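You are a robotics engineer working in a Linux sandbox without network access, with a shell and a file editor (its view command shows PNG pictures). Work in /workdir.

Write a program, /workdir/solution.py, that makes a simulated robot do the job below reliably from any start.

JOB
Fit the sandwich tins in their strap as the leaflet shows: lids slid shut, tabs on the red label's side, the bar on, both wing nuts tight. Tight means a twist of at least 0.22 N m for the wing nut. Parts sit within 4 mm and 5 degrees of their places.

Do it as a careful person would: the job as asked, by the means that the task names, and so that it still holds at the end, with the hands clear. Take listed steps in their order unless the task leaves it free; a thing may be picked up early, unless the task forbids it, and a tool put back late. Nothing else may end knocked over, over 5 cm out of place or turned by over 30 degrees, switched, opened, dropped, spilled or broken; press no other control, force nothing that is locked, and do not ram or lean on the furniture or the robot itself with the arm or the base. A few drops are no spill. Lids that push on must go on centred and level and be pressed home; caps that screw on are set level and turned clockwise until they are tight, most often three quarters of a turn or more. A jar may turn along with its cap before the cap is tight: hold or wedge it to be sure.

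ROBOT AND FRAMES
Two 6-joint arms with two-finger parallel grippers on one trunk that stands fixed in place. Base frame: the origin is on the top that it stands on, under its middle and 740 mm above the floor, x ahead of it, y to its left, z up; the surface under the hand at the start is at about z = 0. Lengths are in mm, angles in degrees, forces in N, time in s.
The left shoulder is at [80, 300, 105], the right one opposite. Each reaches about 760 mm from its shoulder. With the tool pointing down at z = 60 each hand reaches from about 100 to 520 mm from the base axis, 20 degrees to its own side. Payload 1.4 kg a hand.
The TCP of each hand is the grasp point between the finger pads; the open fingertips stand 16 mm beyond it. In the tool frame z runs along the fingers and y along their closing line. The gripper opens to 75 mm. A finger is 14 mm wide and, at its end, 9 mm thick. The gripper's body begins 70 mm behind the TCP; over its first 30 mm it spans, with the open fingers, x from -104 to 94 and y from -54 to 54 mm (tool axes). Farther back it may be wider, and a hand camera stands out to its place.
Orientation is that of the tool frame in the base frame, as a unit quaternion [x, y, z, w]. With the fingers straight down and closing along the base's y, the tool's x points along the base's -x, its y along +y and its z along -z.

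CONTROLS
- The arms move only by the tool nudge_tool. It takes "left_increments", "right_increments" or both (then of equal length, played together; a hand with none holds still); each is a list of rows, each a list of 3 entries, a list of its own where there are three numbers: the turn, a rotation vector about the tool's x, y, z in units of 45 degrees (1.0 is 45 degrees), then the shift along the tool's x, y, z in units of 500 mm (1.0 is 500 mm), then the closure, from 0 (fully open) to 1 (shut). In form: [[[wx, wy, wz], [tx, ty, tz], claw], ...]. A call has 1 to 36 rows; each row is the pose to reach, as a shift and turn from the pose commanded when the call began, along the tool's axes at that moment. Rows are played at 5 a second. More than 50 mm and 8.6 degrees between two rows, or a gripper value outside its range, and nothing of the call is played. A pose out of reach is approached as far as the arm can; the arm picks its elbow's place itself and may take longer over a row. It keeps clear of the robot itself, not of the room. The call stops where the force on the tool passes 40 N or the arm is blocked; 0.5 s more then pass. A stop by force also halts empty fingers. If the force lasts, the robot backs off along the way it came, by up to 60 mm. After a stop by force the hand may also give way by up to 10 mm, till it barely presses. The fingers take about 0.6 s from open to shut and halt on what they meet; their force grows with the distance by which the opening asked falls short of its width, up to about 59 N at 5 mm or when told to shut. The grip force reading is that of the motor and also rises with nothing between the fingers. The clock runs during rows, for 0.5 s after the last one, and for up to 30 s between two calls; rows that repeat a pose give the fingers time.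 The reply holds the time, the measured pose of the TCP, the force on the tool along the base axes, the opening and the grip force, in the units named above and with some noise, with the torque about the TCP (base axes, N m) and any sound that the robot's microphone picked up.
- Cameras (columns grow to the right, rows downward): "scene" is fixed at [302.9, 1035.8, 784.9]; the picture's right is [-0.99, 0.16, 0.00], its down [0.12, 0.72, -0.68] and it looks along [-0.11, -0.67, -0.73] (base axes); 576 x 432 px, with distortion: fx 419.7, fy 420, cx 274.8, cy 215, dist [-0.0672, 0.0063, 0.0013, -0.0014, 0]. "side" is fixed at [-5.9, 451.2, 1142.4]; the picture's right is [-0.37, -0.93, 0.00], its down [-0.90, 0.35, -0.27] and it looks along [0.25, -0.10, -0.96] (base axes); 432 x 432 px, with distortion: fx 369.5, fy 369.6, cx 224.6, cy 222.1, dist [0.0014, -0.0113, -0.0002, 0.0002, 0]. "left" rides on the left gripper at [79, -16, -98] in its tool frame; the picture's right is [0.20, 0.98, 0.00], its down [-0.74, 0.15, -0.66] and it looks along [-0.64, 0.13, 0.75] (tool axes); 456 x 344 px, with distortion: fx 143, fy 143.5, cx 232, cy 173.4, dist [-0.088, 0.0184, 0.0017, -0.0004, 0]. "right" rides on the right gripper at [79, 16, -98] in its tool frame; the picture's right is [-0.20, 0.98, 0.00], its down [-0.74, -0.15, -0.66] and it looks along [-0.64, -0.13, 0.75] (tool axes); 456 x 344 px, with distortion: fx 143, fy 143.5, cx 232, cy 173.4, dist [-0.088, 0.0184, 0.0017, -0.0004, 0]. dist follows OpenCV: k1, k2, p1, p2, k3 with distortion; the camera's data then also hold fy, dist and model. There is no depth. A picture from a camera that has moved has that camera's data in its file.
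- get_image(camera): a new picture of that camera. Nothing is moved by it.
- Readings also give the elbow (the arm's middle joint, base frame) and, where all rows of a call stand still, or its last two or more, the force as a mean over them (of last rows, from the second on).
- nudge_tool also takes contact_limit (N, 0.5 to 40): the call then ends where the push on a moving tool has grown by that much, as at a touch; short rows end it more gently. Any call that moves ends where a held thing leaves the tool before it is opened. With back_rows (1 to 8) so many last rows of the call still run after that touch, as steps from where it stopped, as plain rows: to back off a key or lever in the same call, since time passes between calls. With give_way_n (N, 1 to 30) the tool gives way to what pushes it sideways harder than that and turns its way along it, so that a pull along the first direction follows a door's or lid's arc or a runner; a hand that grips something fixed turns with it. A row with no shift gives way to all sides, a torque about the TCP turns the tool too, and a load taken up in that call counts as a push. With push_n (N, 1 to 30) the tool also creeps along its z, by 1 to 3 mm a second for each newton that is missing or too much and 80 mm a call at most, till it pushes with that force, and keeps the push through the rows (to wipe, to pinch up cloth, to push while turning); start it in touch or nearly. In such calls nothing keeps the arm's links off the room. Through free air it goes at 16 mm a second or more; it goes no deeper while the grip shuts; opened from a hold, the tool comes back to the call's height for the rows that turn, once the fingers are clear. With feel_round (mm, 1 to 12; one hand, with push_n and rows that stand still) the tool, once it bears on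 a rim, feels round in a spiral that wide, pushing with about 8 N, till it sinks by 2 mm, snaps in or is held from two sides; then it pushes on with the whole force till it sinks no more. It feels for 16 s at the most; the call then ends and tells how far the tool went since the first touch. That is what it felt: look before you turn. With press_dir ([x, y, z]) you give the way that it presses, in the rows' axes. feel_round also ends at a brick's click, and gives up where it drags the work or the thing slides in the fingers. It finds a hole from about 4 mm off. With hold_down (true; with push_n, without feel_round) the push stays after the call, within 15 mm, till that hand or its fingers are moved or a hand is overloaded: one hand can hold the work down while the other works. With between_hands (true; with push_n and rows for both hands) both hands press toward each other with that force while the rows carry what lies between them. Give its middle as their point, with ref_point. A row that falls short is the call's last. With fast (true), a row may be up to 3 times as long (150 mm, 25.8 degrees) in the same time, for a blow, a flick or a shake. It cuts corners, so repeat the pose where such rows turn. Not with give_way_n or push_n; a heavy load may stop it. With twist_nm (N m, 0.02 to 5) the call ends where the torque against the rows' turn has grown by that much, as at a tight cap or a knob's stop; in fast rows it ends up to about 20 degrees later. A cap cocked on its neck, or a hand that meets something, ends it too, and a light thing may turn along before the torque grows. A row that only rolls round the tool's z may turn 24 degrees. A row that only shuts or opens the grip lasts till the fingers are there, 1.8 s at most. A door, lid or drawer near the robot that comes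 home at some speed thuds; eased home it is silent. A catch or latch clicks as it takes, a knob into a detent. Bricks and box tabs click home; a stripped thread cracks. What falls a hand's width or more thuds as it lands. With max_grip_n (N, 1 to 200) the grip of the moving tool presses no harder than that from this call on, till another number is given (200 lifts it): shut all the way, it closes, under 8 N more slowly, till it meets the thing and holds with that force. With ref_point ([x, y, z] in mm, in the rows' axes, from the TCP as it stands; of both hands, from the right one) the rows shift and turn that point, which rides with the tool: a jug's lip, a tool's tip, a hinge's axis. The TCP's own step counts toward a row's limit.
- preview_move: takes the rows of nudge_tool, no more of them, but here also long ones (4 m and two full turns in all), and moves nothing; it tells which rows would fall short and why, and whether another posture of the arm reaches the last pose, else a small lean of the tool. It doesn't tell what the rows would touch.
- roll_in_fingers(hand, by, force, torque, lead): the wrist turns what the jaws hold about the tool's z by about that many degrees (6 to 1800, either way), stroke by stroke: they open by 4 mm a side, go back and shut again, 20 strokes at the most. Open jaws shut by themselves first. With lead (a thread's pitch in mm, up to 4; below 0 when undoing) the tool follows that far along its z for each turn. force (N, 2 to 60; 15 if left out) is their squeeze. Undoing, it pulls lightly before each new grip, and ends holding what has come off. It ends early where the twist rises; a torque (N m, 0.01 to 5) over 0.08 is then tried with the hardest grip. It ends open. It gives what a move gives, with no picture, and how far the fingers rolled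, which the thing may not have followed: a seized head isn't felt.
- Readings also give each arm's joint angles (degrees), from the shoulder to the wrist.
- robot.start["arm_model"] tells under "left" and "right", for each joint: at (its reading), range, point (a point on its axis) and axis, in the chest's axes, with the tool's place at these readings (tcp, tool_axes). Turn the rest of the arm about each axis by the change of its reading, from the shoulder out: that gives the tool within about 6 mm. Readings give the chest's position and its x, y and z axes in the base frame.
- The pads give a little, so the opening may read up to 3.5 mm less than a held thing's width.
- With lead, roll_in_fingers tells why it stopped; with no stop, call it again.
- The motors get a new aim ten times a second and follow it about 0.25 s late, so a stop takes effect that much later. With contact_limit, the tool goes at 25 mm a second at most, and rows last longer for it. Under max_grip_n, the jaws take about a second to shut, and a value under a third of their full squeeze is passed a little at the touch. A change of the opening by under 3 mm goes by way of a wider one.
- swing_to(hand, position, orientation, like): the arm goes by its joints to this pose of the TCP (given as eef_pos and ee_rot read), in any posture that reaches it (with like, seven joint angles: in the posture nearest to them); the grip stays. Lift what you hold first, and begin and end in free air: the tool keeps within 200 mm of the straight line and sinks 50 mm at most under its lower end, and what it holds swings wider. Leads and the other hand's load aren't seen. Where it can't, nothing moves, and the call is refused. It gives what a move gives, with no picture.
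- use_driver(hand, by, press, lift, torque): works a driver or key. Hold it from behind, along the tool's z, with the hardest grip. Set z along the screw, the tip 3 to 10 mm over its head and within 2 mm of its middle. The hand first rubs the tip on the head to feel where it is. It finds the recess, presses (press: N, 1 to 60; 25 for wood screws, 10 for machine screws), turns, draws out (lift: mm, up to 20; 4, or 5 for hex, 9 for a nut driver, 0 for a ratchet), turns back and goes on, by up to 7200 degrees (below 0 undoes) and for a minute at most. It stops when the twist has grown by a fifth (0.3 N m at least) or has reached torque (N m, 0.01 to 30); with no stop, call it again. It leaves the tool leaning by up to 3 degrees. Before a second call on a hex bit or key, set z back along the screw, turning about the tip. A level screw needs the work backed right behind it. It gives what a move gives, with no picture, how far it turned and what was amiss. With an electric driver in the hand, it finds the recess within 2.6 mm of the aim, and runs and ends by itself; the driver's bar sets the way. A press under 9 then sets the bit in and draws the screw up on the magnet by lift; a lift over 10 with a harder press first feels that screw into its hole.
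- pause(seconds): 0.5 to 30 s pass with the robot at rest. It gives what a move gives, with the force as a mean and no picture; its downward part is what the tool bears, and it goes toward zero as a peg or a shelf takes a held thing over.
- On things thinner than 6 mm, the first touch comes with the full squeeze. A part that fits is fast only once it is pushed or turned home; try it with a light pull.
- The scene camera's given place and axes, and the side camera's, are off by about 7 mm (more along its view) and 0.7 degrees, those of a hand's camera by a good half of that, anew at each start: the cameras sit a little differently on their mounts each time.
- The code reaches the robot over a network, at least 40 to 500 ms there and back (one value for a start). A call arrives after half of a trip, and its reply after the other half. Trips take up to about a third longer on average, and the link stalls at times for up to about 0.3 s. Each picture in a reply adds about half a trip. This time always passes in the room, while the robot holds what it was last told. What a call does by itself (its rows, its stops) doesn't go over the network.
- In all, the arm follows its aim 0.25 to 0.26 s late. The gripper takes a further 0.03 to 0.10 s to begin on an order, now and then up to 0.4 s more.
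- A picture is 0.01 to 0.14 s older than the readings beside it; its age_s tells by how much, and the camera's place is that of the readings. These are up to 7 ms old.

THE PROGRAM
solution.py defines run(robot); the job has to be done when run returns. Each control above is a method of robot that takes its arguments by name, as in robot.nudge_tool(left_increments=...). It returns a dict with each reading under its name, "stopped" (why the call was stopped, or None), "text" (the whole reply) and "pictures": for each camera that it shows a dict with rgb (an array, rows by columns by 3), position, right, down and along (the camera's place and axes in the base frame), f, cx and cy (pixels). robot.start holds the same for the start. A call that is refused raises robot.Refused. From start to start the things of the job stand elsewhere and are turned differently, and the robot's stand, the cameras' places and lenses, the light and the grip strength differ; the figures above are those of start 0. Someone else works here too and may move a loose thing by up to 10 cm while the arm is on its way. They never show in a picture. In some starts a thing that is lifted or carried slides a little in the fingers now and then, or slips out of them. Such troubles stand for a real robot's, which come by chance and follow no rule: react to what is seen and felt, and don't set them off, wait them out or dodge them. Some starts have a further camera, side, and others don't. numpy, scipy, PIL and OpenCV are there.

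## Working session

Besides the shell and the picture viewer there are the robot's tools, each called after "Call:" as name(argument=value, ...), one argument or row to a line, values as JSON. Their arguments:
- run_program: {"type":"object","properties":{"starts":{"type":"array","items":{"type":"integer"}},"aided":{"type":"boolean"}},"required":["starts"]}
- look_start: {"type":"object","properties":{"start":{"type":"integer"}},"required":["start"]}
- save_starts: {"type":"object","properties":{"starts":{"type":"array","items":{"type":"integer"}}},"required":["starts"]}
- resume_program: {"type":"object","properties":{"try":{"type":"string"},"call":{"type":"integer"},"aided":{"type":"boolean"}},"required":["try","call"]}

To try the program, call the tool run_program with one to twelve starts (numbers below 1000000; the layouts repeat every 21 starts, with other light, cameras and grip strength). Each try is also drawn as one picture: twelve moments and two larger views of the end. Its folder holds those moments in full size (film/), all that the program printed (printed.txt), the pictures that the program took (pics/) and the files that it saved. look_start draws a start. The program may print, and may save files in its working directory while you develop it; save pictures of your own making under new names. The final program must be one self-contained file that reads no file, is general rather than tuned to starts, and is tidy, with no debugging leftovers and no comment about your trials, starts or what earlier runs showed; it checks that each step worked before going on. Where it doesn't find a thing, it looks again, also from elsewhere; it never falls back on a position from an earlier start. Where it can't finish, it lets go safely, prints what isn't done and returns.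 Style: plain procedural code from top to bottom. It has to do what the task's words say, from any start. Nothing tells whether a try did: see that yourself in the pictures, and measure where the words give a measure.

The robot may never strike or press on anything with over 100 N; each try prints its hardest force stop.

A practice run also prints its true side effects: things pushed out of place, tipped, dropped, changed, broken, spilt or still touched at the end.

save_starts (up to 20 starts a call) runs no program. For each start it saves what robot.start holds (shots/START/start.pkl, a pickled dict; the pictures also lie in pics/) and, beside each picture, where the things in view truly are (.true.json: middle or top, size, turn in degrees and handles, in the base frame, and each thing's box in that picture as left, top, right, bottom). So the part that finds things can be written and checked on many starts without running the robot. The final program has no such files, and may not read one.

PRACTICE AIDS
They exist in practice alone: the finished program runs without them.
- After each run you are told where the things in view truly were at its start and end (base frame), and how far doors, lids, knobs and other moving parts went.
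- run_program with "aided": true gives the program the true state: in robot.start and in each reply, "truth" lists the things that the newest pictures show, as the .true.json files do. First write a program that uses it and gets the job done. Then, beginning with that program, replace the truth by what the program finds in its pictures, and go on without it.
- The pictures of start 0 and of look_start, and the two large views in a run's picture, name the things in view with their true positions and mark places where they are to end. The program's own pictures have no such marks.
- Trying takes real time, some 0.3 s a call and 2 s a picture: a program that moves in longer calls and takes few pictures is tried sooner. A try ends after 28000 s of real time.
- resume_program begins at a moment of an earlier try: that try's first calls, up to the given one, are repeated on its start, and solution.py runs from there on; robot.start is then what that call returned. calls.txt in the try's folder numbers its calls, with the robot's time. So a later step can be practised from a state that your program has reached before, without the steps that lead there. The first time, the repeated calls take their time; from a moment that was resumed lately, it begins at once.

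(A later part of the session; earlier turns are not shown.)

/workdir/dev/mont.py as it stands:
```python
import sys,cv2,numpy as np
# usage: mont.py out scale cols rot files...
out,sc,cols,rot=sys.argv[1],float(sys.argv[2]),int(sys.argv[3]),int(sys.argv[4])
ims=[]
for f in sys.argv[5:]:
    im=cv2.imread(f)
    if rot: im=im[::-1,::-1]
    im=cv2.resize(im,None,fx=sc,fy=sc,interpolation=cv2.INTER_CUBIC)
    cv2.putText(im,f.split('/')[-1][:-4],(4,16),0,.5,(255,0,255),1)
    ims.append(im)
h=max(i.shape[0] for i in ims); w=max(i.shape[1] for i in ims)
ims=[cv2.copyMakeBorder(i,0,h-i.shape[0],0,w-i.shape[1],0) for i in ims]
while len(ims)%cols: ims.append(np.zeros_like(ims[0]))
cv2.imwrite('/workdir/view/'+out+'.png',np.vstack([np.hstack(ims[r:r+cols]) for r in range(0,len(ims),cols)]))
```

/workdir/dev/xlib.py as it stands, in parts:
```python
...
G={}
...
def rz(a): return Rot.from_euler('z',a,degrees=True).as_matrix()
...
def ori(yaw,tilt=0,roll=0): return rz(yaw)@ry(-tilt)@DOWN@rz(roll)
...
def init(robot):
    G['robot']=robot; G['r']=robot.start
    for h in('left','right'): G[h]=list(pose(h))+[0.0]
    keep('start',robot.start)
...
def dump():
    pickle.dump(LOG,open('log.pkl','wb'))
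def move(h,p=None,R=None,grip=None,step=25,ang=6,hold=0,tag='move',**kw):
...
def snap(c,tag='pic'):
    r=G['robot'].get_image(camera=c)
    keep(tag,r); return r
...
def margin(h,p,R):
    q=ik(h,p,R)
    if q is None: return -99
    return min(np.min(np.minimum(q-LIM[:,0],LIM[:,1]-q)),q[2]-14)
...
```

View /workdir/view/a.png

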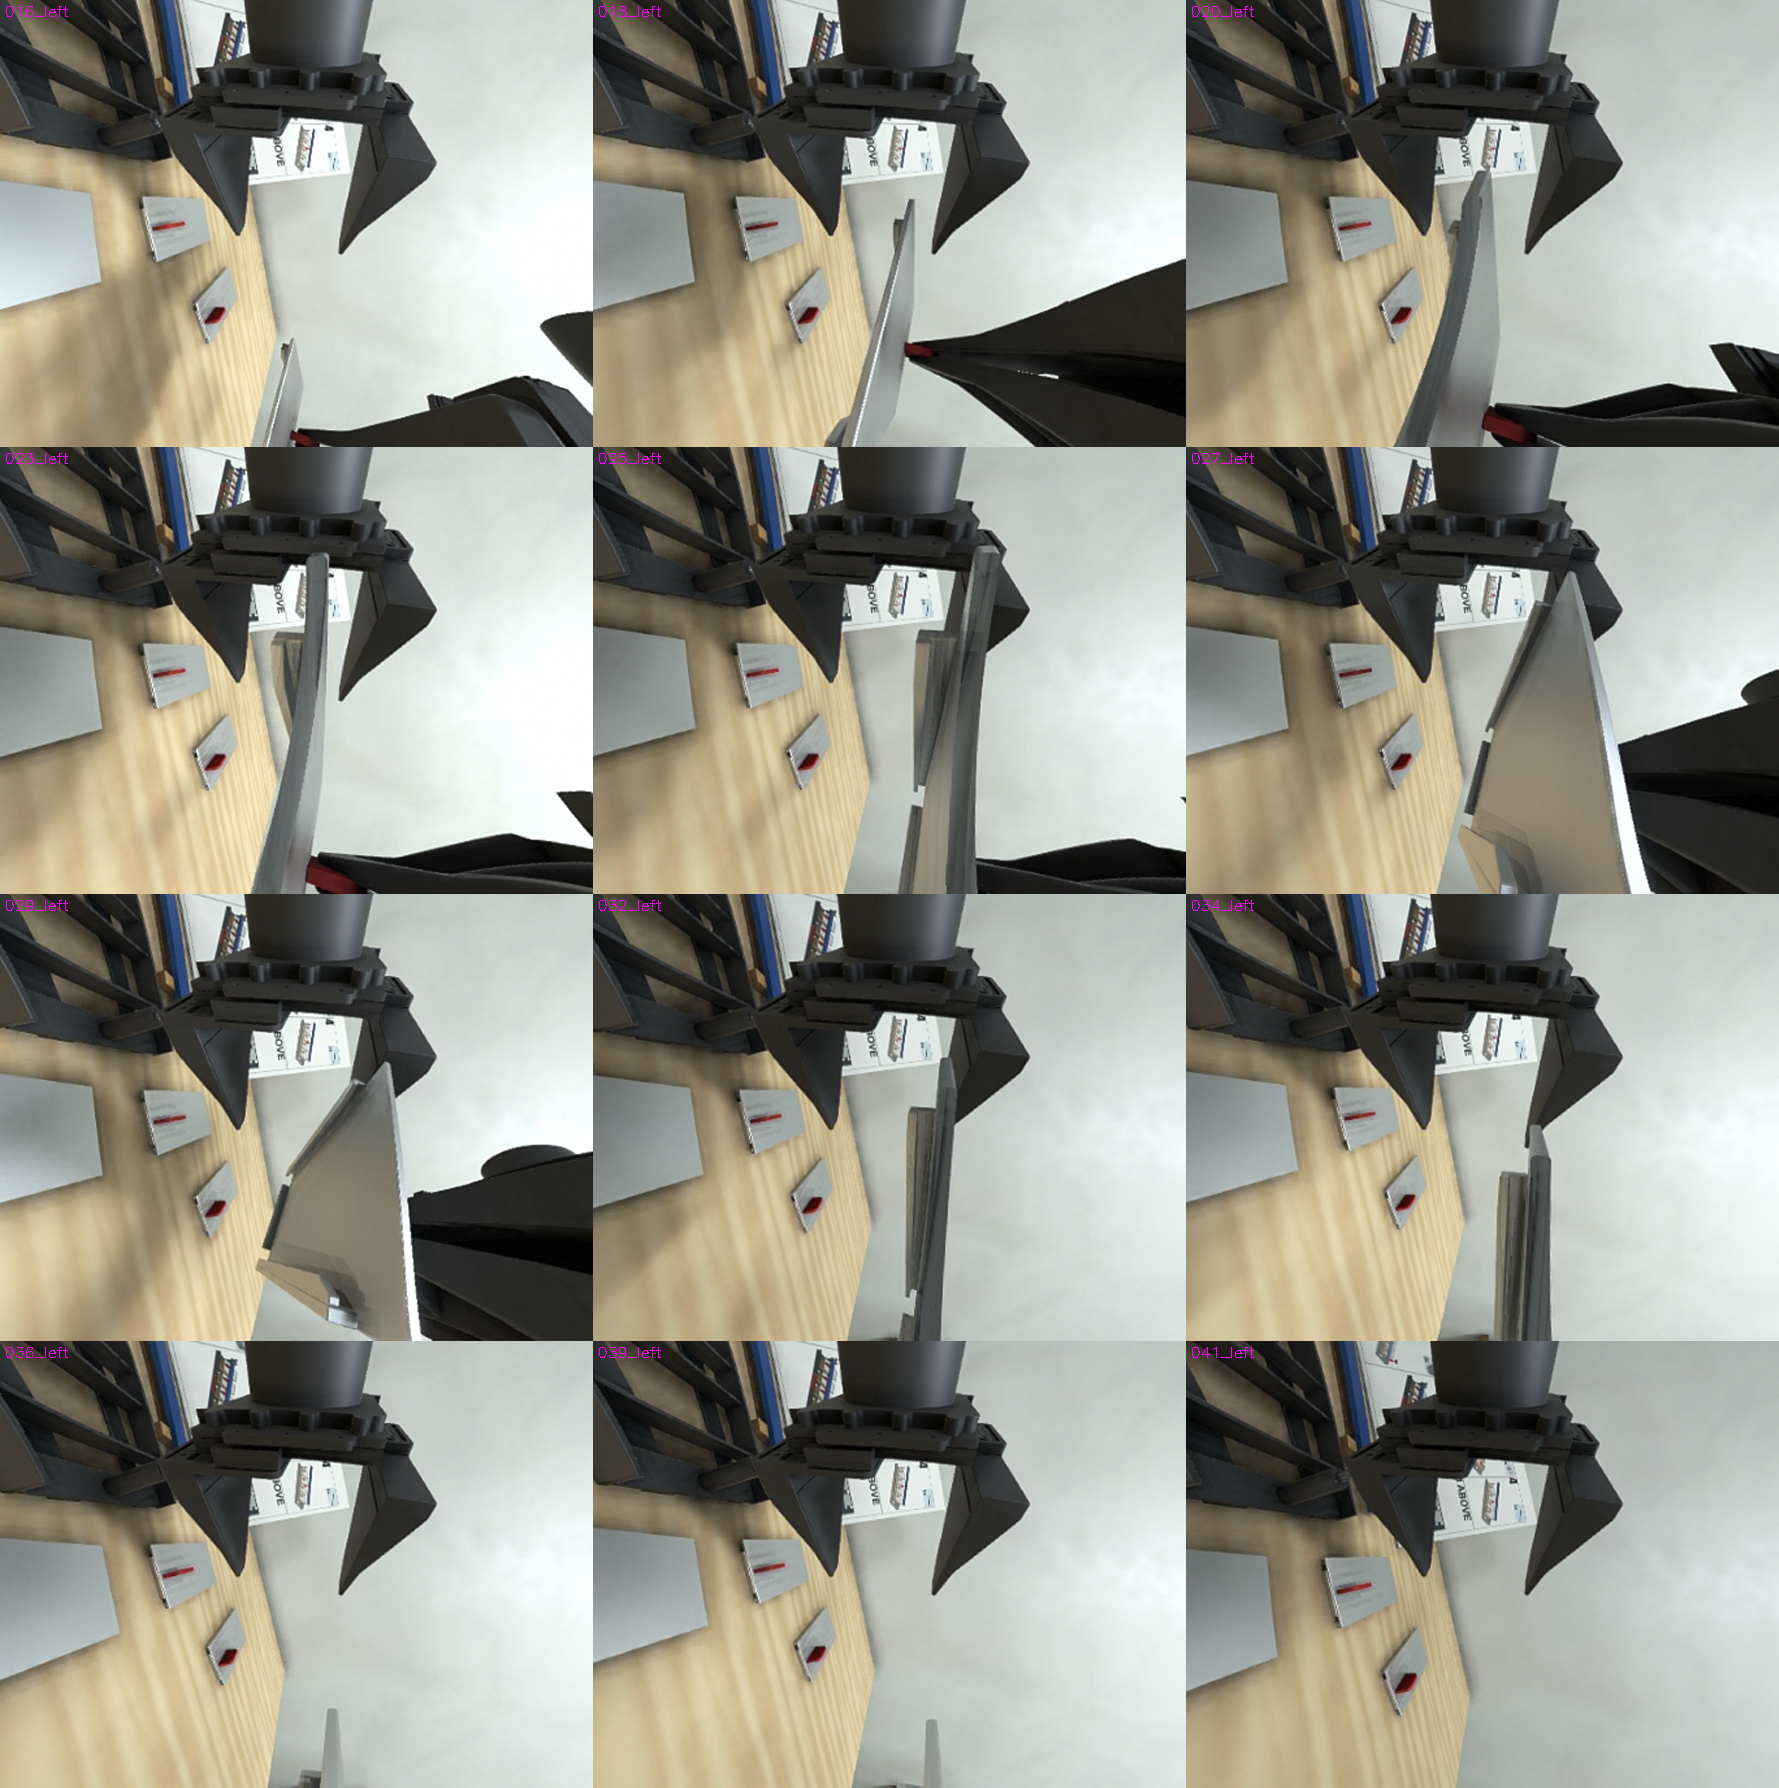

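```bash
cd /workdir; cat > dev/crop.py <<'EOF'
import sys,cv2,numpy as np
# crop.py out scale cols  file:x0,y0,x1,y1 ...   (original pixel coords; grid ticks drawn)
out,sc,cols=sys.argv[1],int(sys.argv[2]),int(sys.argv[3]); ims=[]
for a in sys.argv[4:]:
    f,b=a.split(':'); x0,y0,x1,y1=map(int,b.split(','))
    im=cv2.resize(cv2.imread(f)[y0:y1,x0:x1],None,fx=sc,fy=sc,interpolation=cv2.INTER_CUBIC)
    for x in range(-(-x0//10)*10,x1,10):
        X=int((x-x0+.5)*sc); cv2.line(im,(X,0),(X,6),(255,0,255),1); cv2.putText(im,str(x),(X-10,16),0,.33,(255,0,255),1)
    for y in range(-(-y0//10)*10,y1,10):
        Y=int((y-y0+.5)*sc); cv2.line(im,(0,Y),(6,Y),(255,0,255),1); cv2.putText(im,str(y),(8,Y+4),0,.33,(255,0,255),1)
    ims.append(im)
h=max(i.shape[0] for i in ims); w=max(i.shape[1] for i in ims)
ims=[cv2.copyMakeBorder(i,0,h-i.shape[0]+2,0,w-i.shape[1]+2,0) for i in ims]
while len(ims)%cols: ims.append(np.zeros_like(ims[0]))
cv2.imwrite('/workdir/view/'+out+'.png',np.vstack([np.hstack(ims[r:r+cols]) for r in range(0,len(ims),cols)]))
EOF
P=runs/007_start0/pics; python3 dev/crop.py a 5 3 $P/029_left.png:130,0,260,220 $P/025_left.png:130,50,230,270 $P/034_left.png:160,0,240,180
```

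```text
(no output)
```

View /workdir/view/a.png

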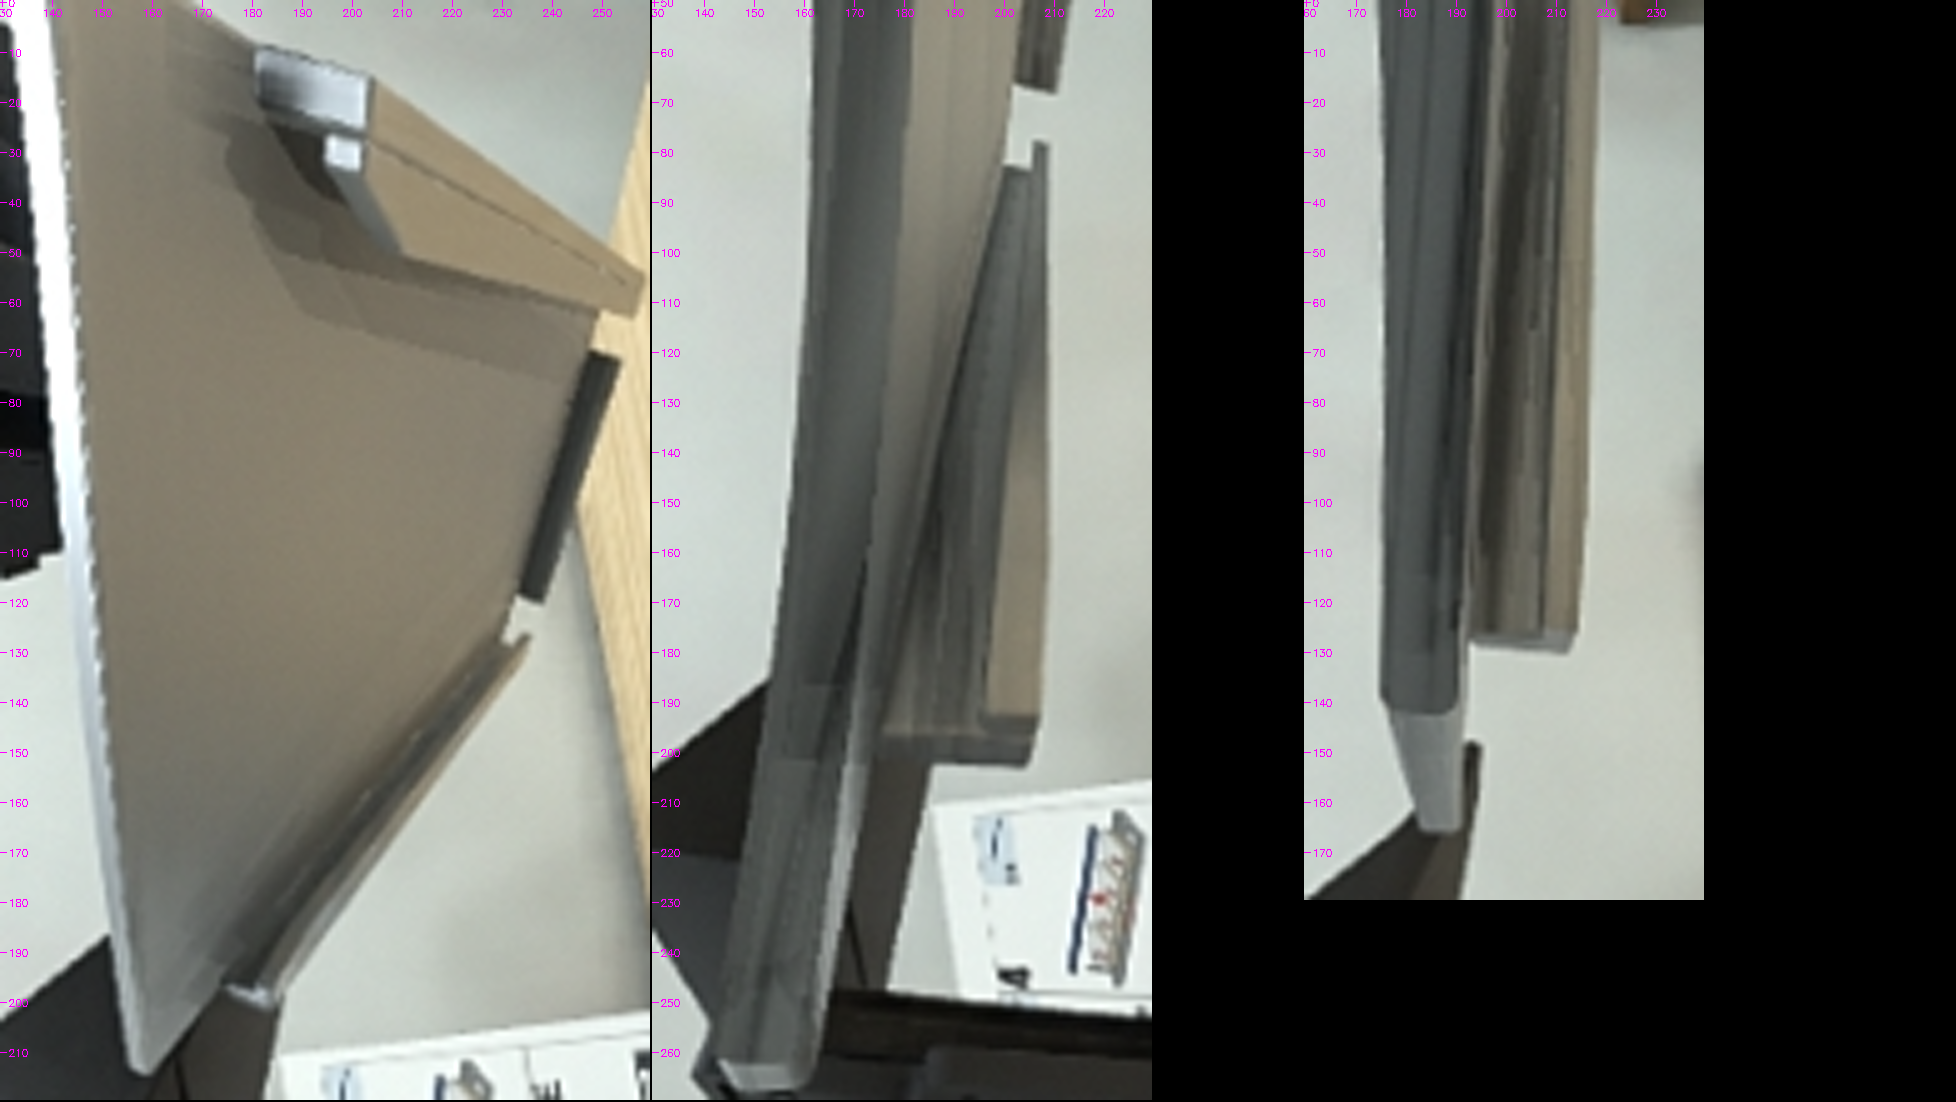

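```bash
cd /workdir; python3 dev/mont.py a 0.85 5 1 $(for i in $(seq 0 19); do echo shots/$i/pics/000_left.png; done)
python3 - <<'EOF'
import pickle,cv2,numpy as np
for i in range(21):
    s=pickle.load(open(f'/workdir/shots/{i}/start.pkl','rb'))
    o=[]
    for c in ('left','right','scene','side'):
        p=s['pictures'][c]; g=cv2.cvtColor(p['rgb'],cv2.COLOR_RGB2GRAY).astype(float)
        gx=np.hypot(cv2.Sobel(g,6,1,0),cv2.Sobel(g,6,0,1))/8
        o.append((int(np.percentile(gx,99.7)),p['f']))
    p=s['pictures']['left']
    print(i,o,p['cx'],p['cy'],p['fy'],p['dist'])
EOF
```

```text
0 [(75, 143.0), (46, 143.0), (89, 419.7), (70, 369.5)] 232.0 173.4 143.5 [-0.088   0.0184  0.0017 -0.0004  0.    ]
1 [(52, 143.0), (49, 143.0), (81, 563.8), (61, 453.0)] 232.0 173.4 143.5 [-0.088   0.0184  0.0017 -0.0004  0.    ]
2 [(63, 143.0), (53, 143.0), (72, 563.7), (67, 476.8)] 232.0 173.4 143.5 [-0.088   0.0184  0.0017 -0.0004  0.    ]
3 [(66, 143.0), (58, 143.0), (65, 499.8), (67, 427.3)] 232.0 173.4 143.5 [-0.088   0.0184  0.0017 -0.0004  0.    ]
4 [(86, 143.0), (61, 143.0), (63, 494.7), (63, 467.1)] 232.0 173.4 143.5 [-0.088   0.0184  0.0017 -0.0004  0.    ]
5 [(56, 143.0), (44, 143.0), (67, 439.7), (69, 359.0)] 232.0 173.4 143.5 [-0.088   0.0184  0.0017 -0.0004  0.    ]
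6 [(72, 143.0), (49, 143.0), (67, 563.8), (67, 444.8)] 232.0 173.4 143.5 [-0.088   0.0184  0.0017 -0.0004  0.    ]
7 [(46, 143.0), (55, 143.0), (74, 563.8), (77, 503.8)] 232.0 173.4 143.5 [-0.088   0.0184  0.0017 -0.0004  0.    ]
8 [(67, 143.0), (51, 143.0), (67, 563.8), (61, 340.7)] 232.0 173.4 143.5 [-0.088   0.0184  0.0017 -0.0004  0.    ]
9 [(71, 143.0), (43, 143.0), (61, 563.8), (76, 327.8)] 232.0 173.4 143.5 [-0.088   0.0184  0.0017 -0.0004  0.    ]
10 [(58, 143.0), (47, 143.0), (64, 477.4), (82, 463.6)] 232.0 173.4 143.5 [-0.088   0.0184  0.0017 -0.0004  0.    ]
11 [(49, 143.0), (49, 143.0), (78, 415.9), (71, 372.4)] 232.0 173.4 143.5 [-0.088   0.0184  0.0017 -0.0004  0.    ]
12 [(65, 143.0), (69, 143.0), (74, 563.8), (63, 339.1)] 232.0 173.4 143.5 [-0.088   0.0184  0.0017 -0.0004  0.    ]
13 [(49, 143.0), (50, 143.0), (81, 563.8), (67, 419.8)] 232.0 173.4 143.5 [-0.088   0.0184  0.0017 -0.0004  0.    ]
14 [(62, 143.0), (62, 143.0), (73, 563.8), (89, 379.8)] 232.0 173.4 143.5 [-0.088   0.0184  0.0017 -0.0004  0.    ]
15 [(81, 143.0), (57, 143.0), (88, 418.0), (62, 350.1)] 232.0 173.4 143.5 [-0.088   0.0184  0.0017 -0.0004  0.    ]
16 [(68, 143.0), (47, 143.0), (56, 563.8), (81, 445.3)] 232.0 173.4 143.5 [-0.088   0.0184  0.0017 -0.0004  0.    ]
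17 [(79, 143.0), (56, 143.0), (52, 563.8), (61, 539.7)] 232.0 173.4 143.5 [-0.088   0.0184  0.0017 -0.0004  0.    ]
18 [(52, 143.0), (68, 143.0), (66, 466.3), (70, 350.6)] 232.0 173.4 143.5 [-0.088   0.0184  0.0017 -0.0004  0.    ]
19 [(62, 143.0), (59, 143.0), (57, 563.8), (57, 431.4)] 232.0 173.4 143.5 [-0.088   0.0184  0.0017 -0.0004  0.    ]
20 [(66, 143.0), (51, 143.0), (65, 563.8), (68, 319.7)] 232.0 173.4 143.5 [-0.088   0.0184  0.0017 -0.0004  0.    ]
```

View /workdir/view/a.png

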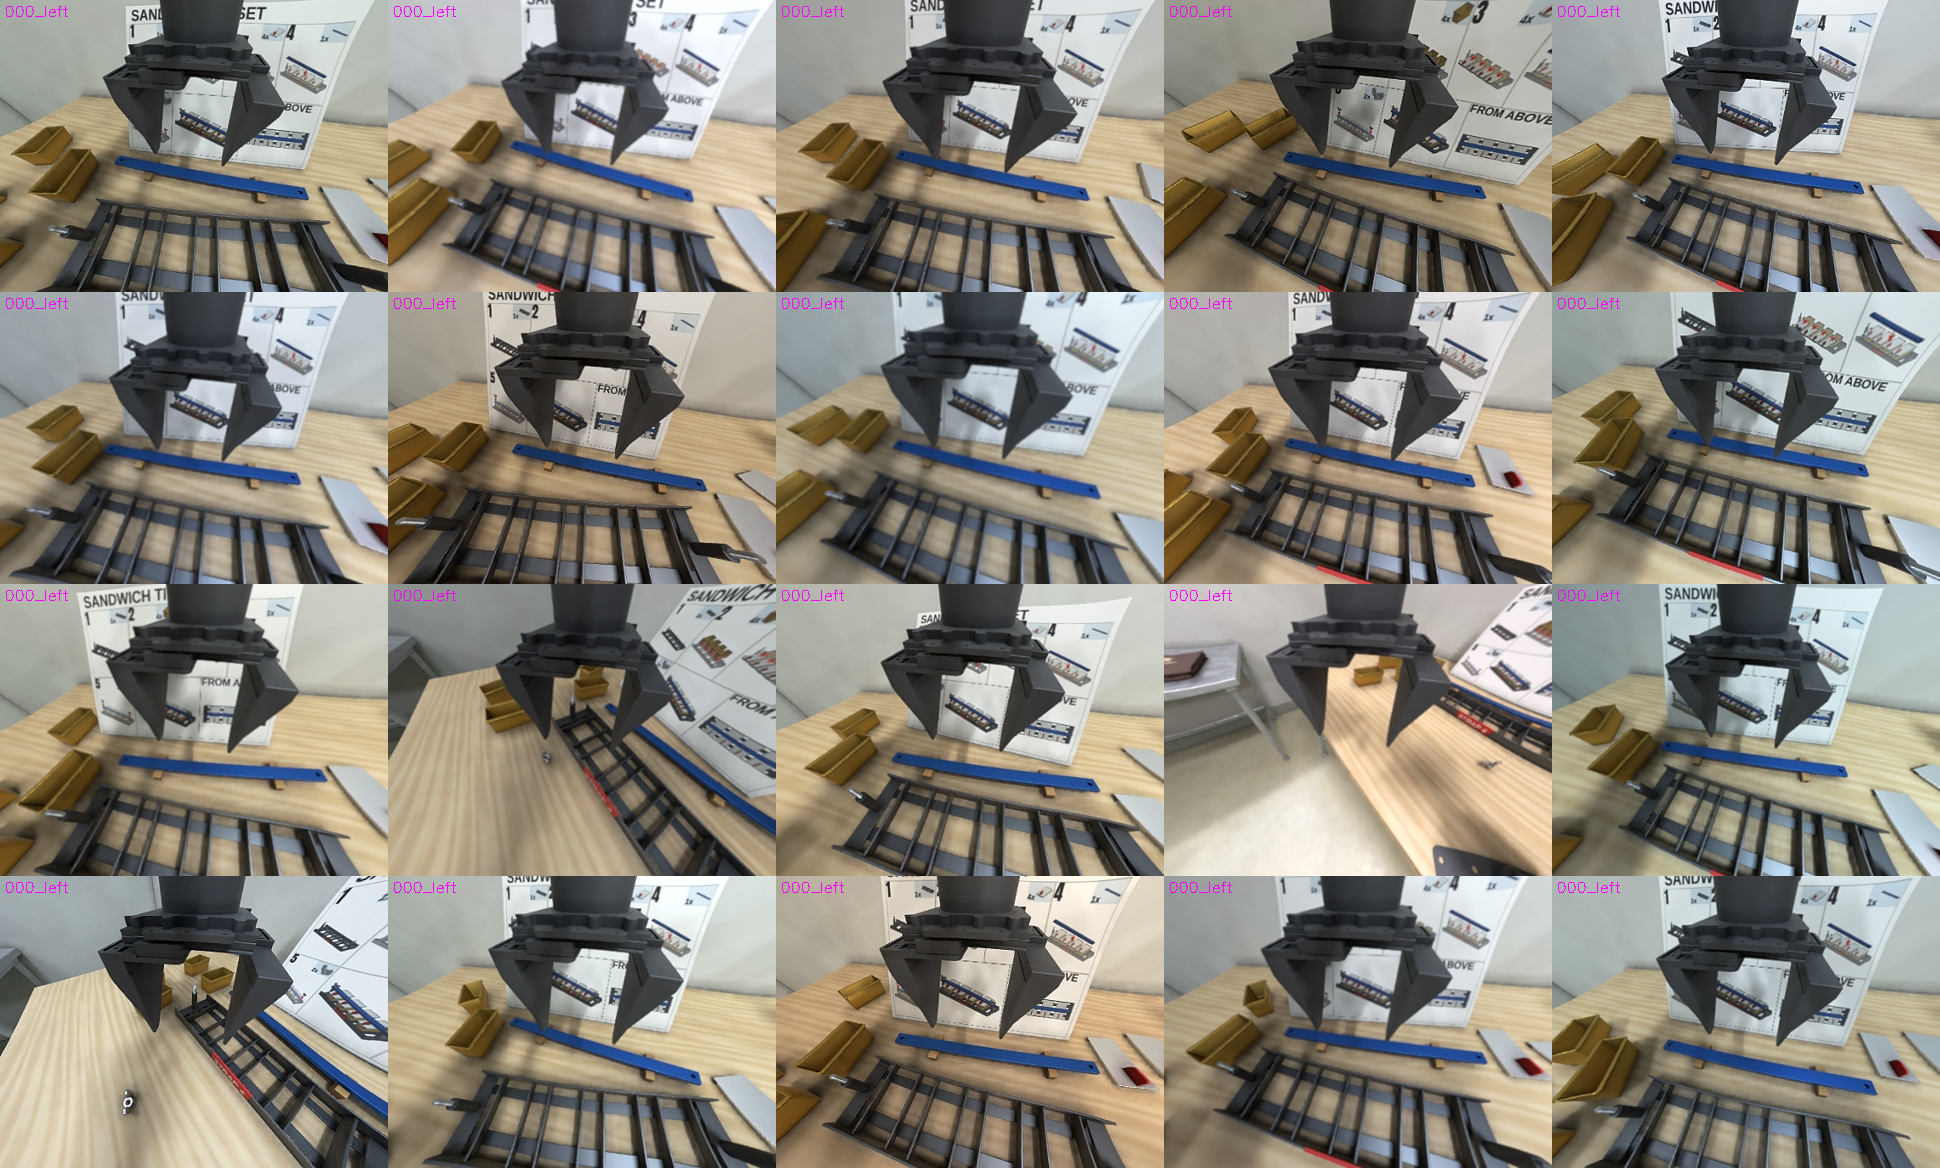

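```bash
cd /workdir/dev; cat > x4.py <<'EOF'
def run(robot):
    init(robot)
    def view(P,yaw,d,z,tilt,up=True,side=0):
        R=ori(yaw,tilt); C=np.array([P[0],P[1],z])+rz(yaw)@[-d,side,0]
        p=C-R@[79,-16,-98]
        m=margin('left',p,R); print('margin',m,p)
        if m<1: return
        if up:
            q=G['left'][0].copy(); q[2]=max(q[2],170); 
            if margin('left',q,G['left'][1])>0: move('left',q)
            move('left',[p[0],p[1],170],R)
        move('left',p,R); snap('left')
    move('left',[400,330,170],ori(5,40))
    N=(328,381)
    view(N,17,38,40,55); view(N,17,25,48,40,0); view(N,-25,38,40,55,0); view(N,50,38,35,62,0)
    S=np.array([435+180*.719,190+180*.695])
    view(S,0,35,80,70); view(S,0,45,55,75,0); view(S,0,30,110,45,0); view(S,-30,70,60,70,0)
    T=(554,423)
    view(T,-31,80,52,72); view(T,-31,75,48,75,0,25); view(T,-31,72,75,60,0,25); view(T,-31,95,35,80,0,25); view(T,10,70,55,70,0); view(T,30,70,45,75,0); view(T,30,40,110,35,0); view(T,-31,45,120,30,0)
    B=(636,206)
    view(B,10,30,62,55); view(B,10,20,85,40,0)
    M=np.array([435,190]); Y=np.array([.719,.695])
    view(M,-46,100,60,65); view(M,-46,60,90,45,0); view(M+100*Y,-46,60,95,45,0); view(M+120*Y,-46,50,130,20,0); view(M+40*Y,-46,40,140,10,0); view(M-100*Y,-46,60,110,35,0)
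    view(M+100*Y,20,60,110,45)
    L=(188,26)
    view(L,-54,85,55,52); view(L,-100,70,55,52,0); view(L,-54,30,110,20,0)
    dump()
EOF
cat xlib.py x4.py > ../solution.py
```

```text
(no output)
```

Call:
run_program(
  starts=[15],
  aided=true,
)

```text
start 15: the program ran to its end; ended at 95 s after 65 calls; force stops 0; side effects: none; picture: runs/008_start15/film.png
truly, at the start (base frame, mm): tin strap middle [435.0, 190.0, 39.0], turned -136.0 degrees; sandwich tin middle [554.0, 423.0, 24.0], turned -121.0 degrees; sliding lid middle [188.0, 26.0, 13.0], turned -144.0 degrees; sandwich tin middle [652.0, 480.0, 24.0], turned -144.0 degrees; sliding lid middle [116.0, -43.0, 13.0], turned -141.0 degrees; sandwich tin middle [690.0, 261.0, 24.0], turned -137.0 degrees; sliding lid middle [328.0, -80.0, 13.0], turned -137.0 degrees; sandwich tin middle [787.0, 341.0, 24.0], turned -123.0 degrees; sliding lid middle [191.0, -177.0, 13.0], turned -128.0 degrees; locking bar middle [496.0, 93.0, 18.0], turned -141.0 degrees; wing nut middle [328.0, 381.0, 11.0], turned -158.0 degrees; wing nut middle [192.0, 142.0, 11.0], turned -119.0 degrees; bar rest middle [496.0, 93.0, 7.0], turned -141.0 degrees; tin strap leaflet middle [576.0, -93.0, 133.0], turned -137.0 degrees
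truly, at the end (base frame, mm): tin strap middle [435.0, 190.0, 39.0], turned -136.0 degrees; sandwich tin middle [554.0, 423.0, 24.0], turned -121.0 degrees; sliding lid middle [188.0, 26.0, 13.0], turned -144.0 degrees; sandwich tin middle [634.0, 543.0, 24.0], turned -144.0 degrees; sliding lid middle [116.0, -43.0, 13.0], turned -141.0 degrees; sandwich tin middle [672.0, 256.0, 24.0], turned -136.0 degrees; sliding lid middle [328.0, -80.0, 13.0], turned -137.0 degrees; sandwich tin middle [787.0, 341.0, 24.0], turned -123.0 degrees; sliding lid middle [191.0, -177.0, 13.0], turned -128.0 degrees; locking bar middle [496.0, 93.0, 18.0], turned -141.0 degrees; wing nut middle [328.0, 381.0, 11.0], turned -158.0 degrees; wing nut middle [192.0, 142.0, 11.0], turned -119.0 degrees; bar rest middle [496.0, 93.0, 7.0], turned -141.0 degrees; tin strap leaflet middle [576.0, -93.0, 133.0], turned -137.0 degrees
6577 [491.77191763 154.24386296  76.56497116]
move left cmd [491.8 154.2  76.6] err [-35.4  47.3  -2.1] [-2.5  6.2  6.6] F [-2.3, -0.5, -0.7] T [-0.03, 0.0, -0.02] w 75.1 0.1 t 62.6 stop None []
margin 57.248512175370664 [563.67191763 223.74386296  81.56497116]
move left cmd [563.7 223.7  81.6] err [-42.9  56.2 -12.2] [-2.1  5.8  6.7] F [-1.9, -1.6, -0.2] T [0.03, -0.01, 0.01] w 75.1 0.1 t 65.0 stop None []
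margin 14.841093853264255 [572.90852174 242.97000531  64.92971449]
move left cmd [572.9 243.   64.9] err [-54.7  46.2  -3. ] [-4.6  7.4  6.3] F [-7.5, -2.7, 13.9] T [0.4, -0.75, 0.08] w 74.1 0.0 t 67.4 stop None []
margin 15.669490451836623 [513.34875664 189.48224391  57.20704624]
move left cmd [513.3 189.5  57.2] err [-38.9  49.8  -7. ] [-2.1  5.7  6.1] F [1.7, 0.1, 0.0] T [-0.02, -0.02, -0.04] w 74.8 0.0 t 69.5 stop None []
margin 60.487615159781555 [416.93045761  87.78983397  75.03563813]
move left cmd [416.9  87.8  75. ] err [-27.2  40.1   6.1] [-2.2  6.3  6.2] F [2.4, -0.5, 0.6] T [0.03, 0.02, 0.03] w 74.8 0.1 t 72.2 stop None []
margin 64.85955392693909 [562.65607578 296.82039632  96.56497116]
move left cmd [416.9  87.8 170. ] err [-16.5  45.    6.5] [-2.4  5.8  6.6] F [-1.3, -0.3, -1.7] T [-0.01, -0.02, 0.03] w 74.8 0.0 t 74.4 stop None []
move left cmd [562.7 296.8 170. ] err [-43.6  58.4 -15.3] [-2.5  6.1  6. ] F [-2.5, 0.8, -1.0] T [0.02, -0.01, -0.04] w 74.8 0.1 t 77.8 stop None []
move left cmd [562.7 296.8  96.6] err [-50.   54.5 -14. ] [-2.5  6.1  6. ] F [0.8, 0.2, 0.8] T [-0.02, 0.02, 0.0] w 74.8 0.1 t 79.3 stop None []
margin 28.921685899552386 [224.96253534   2.34626049  56.91802495]
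move left cmd [562.7 296.8 170. ] err [-41.8  57.3 -14.8] [-2.4  5.8  6.3] F [-2.2, -0.2, -0.8] T [0.01, -0.03, -0.01] w 74.8 0.0 t 81.3 stop None []
move left cmd [225.    2.3 170. ] err [-5.7 25.6 28.9] [-1.9  6.3  6.2] F [-0.7, 0.6, -0.8] T [0.03, 0.06, -0.04] w 74.8 0.1 t 85.8 stop None []
move left cmd [225.    2.3  56.9] err [-16.1  19.8  32.2] [-2.2  6.3  6.2] F [-0.2, 0.3, 1.0] T [0.02, 0.01, -0.04] w 74.8 0.1 t 87.6 stop None []
margin 39.11949706462258 [194.05653565 -31.79200723  56.91802495]
move left cmd [194.1 -31.8  56.9] err [-11.3  15.2  36.4] [-2.3  6.1  6.5] F [0.9, -0.8, -0.4] T [0.01, 0.02, -0.03] w 74.8 0.0 t 90.7 stop None []
margin 48.30992485838867 [246.64674484 -27.49949343  44.92971449]
move left cmd [246.6 -27.5  44.9] err [-14.3  20.5  30.8] [-2.6  5.7  5.9] F [-1.3, 2.0, -0.7] T [0.01, -0.01, 0.0] w 74.8 0.1 t 94.1 stop None []
```

```bash
cd /workdir; P=runs/008_start15/pics; grep -v margin runs/008_start15/printed.txt | cut -c1-120,150-400 | head -26; python3 - <<'EOF'
import pickle
L=pickle.load(open('/workdir/runs/008_start15/log.pkl','rb'))
last=None
for i,(tag,r,g) in enumerate(L):
    t=[l for l in r['text'].split('\n') if not any(l.startswith(k) for k in ('clock','left_','right_','chest','left joints','taken'))]
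    if t: print(i,t)
    tins=[t['centre'][:2] for t in r.get('truth',[]) if t['name']=='sandwich tin']
    if tins!=last: print(i,tag,tins)
    last=tins
EOF
python3 dev/mont.py a 1.3 3 1 $(ls $P/*left.png | tail -n +2 | head -12); python3 dev/mont.py b 1.3 3 1 $(ls $P/*left.png | tail -n +14 | head -12)
```

```text
move left cmd [400. 330. 170.] err [-1.  -0.6 -0.4] [0.1 0.3 0. ] F [1.1, 0.1, 1.4] T [-0.03, 0.04, -0.02] w 75.1 0.1 t 
move left cmd [400. 330. 170.] err [-0.9 -0.4 -0.4] [0.1 0.3 0.2] F [0.9, -0.9, 0.1] T [-0.05, 0.01, 0.01] w 75.1 0.0 t 
move left cmd [407.1 421.9 170. ] err [-0.9  0.6 -0.9] [-0.1  0.3  0.3] F [1.6, 0.5, 1.1] T [0.0, 0.01, 0.0] w 75.1 0.0 
move left cmd [407.1 421.9  48.5] err [-1.   0.4  0.9] [0.  0.1 0.1] F [-0.1, -0.8, 0.7] T [-0.04, 0.07, 0.02] w 75.1 0.
move left cmd [417.5 425.1  23.7] err [ 0.2 -0.2  1.1] [ 0.1 -0.1  0.3] F [-1.7, -0.5, -0.6] T [0.0, -0.03, 0.01] w 75.1
move left cmd [414.1 358.5  48.5] err [ 0.2  1.5 -0.4] [ 0.2 -0.   0.6] F [0.2, 0.8, -0.5] T [0.02, -0.03, 0.05] w 75.1 
move left cmd [370.8 456.9  58.7] err [ 0.1 -0.3  0.7] [ 0.1 -0.2 -0.3] F [1.1, 0.2, 1.3] T [0.01, 0.05, -0.04] w 75.1 0
move left cmd [370.8 456.9 170. ] err [ 0.1 -0.5 -1.3] [ 0.1 -0.1 -0.1] F [0.5, 0.7, -1.5] T [0.0, 0.01, -0.01] w 75.1 0
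move left cmd [648.5 331.1 170. ] err [-0.8  1.5  1.6] [-0.2 -0.3  0.5] F [-3.1, -0.8, -1.0] T [-0.02, -0.03, 0.01] w 75
move left cmd [648.5 331.1 120.7] err [-0.4  0.9  2.2] [-0.2  0.1  0.5] F [-0.1, -0.3, 0.6] T [0.01, 0.01, 0.03] w 75.1 
move left cmd [634.5 331.1 105.9] err [ 0.2  0.4 -1.4] [0.  0.5 0.2] F [3.0, 0.4, -1.1] T [-0.05, 0.06, 0.04] w 75.1 0.1
move left cmd [659.6 331.1  96.6] err [-0.3 -0.3  2.1] [-0.  -0.2  0.1] F [-3.8, 0.0, -1.7] T [-0.04, 0.0, 0.01] w 75.1 
move left cmd [615.  304.4 100.7] err [-1.3  0.2 -2.3] [-0.3  0.6  0.3] F [3.1, 0.7, 0.1] T [0.0, -0.01, -0.01] w 75.1 0
move left cmd [615.  304.4 170. ] err [-0.3  0.3 -2.4] [-0.2  0.1  0.2] F [0.7, 0.0, -0.8] T [0.01, -0.08, 0.02] w 75.1 
move left cmd [594.5 417.3 170. ] err [0.4 0.9 1.2] [ 0.2 -0.   0.5] F [-0.7, -1.7, -0.4] T [0.03, -0.02, 0.03] w 75.1 0
move left cmd [594.5 417.3  96.8] err [-1.2  1.   2. ] [0.  0.2 0.3] F [0.0, 1.2, 0.6] T [-0.03, 0.06, 0.0] w 75.1 0.1 t
move left cmd [609.5 437.5  98.9] err [-1.9  0.1  0.5] [0.2 0.3 0.2] F [-1.8, -1.3, 0.0] T [-0.01, -0.02, 0.02] w 75.1 0
move left cmd [620.  431.2  94.4] err [-0.  -0.4  2.1] [-0.3 -0.1 -0.3] F [-3.1, -2.4, -1.6] T [0.0, -0.03, -0.01] w 75.
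move left cmd [588.2 450.3  95.8] err [ 0.8  0.1 -2.7] [0.  0.6 0.3] F [1.4, 0.9, -0.1] T [-0.01, 0.04, 0.01] w 75.1 0.0
move left cmd [599.6 447.3  95.7] err [-0.2  0.3 -1.8] [ 0.1  0.  -0.3] F [-1.5, -0.1, -0.6] T [0.01, 0.02, -0.02] w 75.
move left cmd [585.1 459.4  95.9] err [-0.2 -0.  -1.5] [ 0.   0.2 -0.4] F [0.4, 0.2, -0.3] T [0.0, 0.06, -0.05] w 75.1 0
move left cmd [616.1 477.3  75. ] err [-0.1  0.8  1.4] [ 0.3 -0.3 -0.3] F [-4.4, -1.8, -0.5] T [0.05, -0.03, 0.03] w 75.
move left cmd [727.4 238.4 170. ] err [-37.6  76.2 -28.8] [-2.6  5.8  6.2] F [0.0, 0.1, -0.8] T [-0.02, 0.02, -0.02] w 7
move left cmd [727.4 238.4  70.5] err [-44.8  73.3 -27.9] [-2.5  5.3  6.4] F [3.7, 0.2, 1.5] T [-0.08, 0.03, -0.03] w 75
move left cmd [461.9 185.1 170. ] err [-26.6  48.   -1.2] [-2.3  6.2  6.7] F [1.0, 0.3, -1.4] T [0.01, -0.01, 0.06] w 75
move left cmd [461.9 185.1  90.2] err [-36.7  45.4   1. ] [-2.3  6.2  6.4] F [-0.1, 0.7, 0.8] T [0.03, 0.06, 0.04] w 75.
0 start [[554.0, 423.0], [652.0, 480.0], [690.0, 261.0], [787.0, 341.0]]
34 move [[554.0, 423.0], [634.0, 543.0], [690.0, 261.0], [787.0, 341.0]]
38 ['left hand out of reach, approached as far as the arm can: row 9 (row 9: the arm is stretched; short by 21.0 mm and 2.0 degrees)']
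39 move [[554.0, 423.0], [634.0, 543.0], [696.0, 266.0], [787.0, 341.0]]
41 move [[554.0, 423.0], [634.0, 543.0], [672.0, 256.0], [787.0, 341.0]]
```

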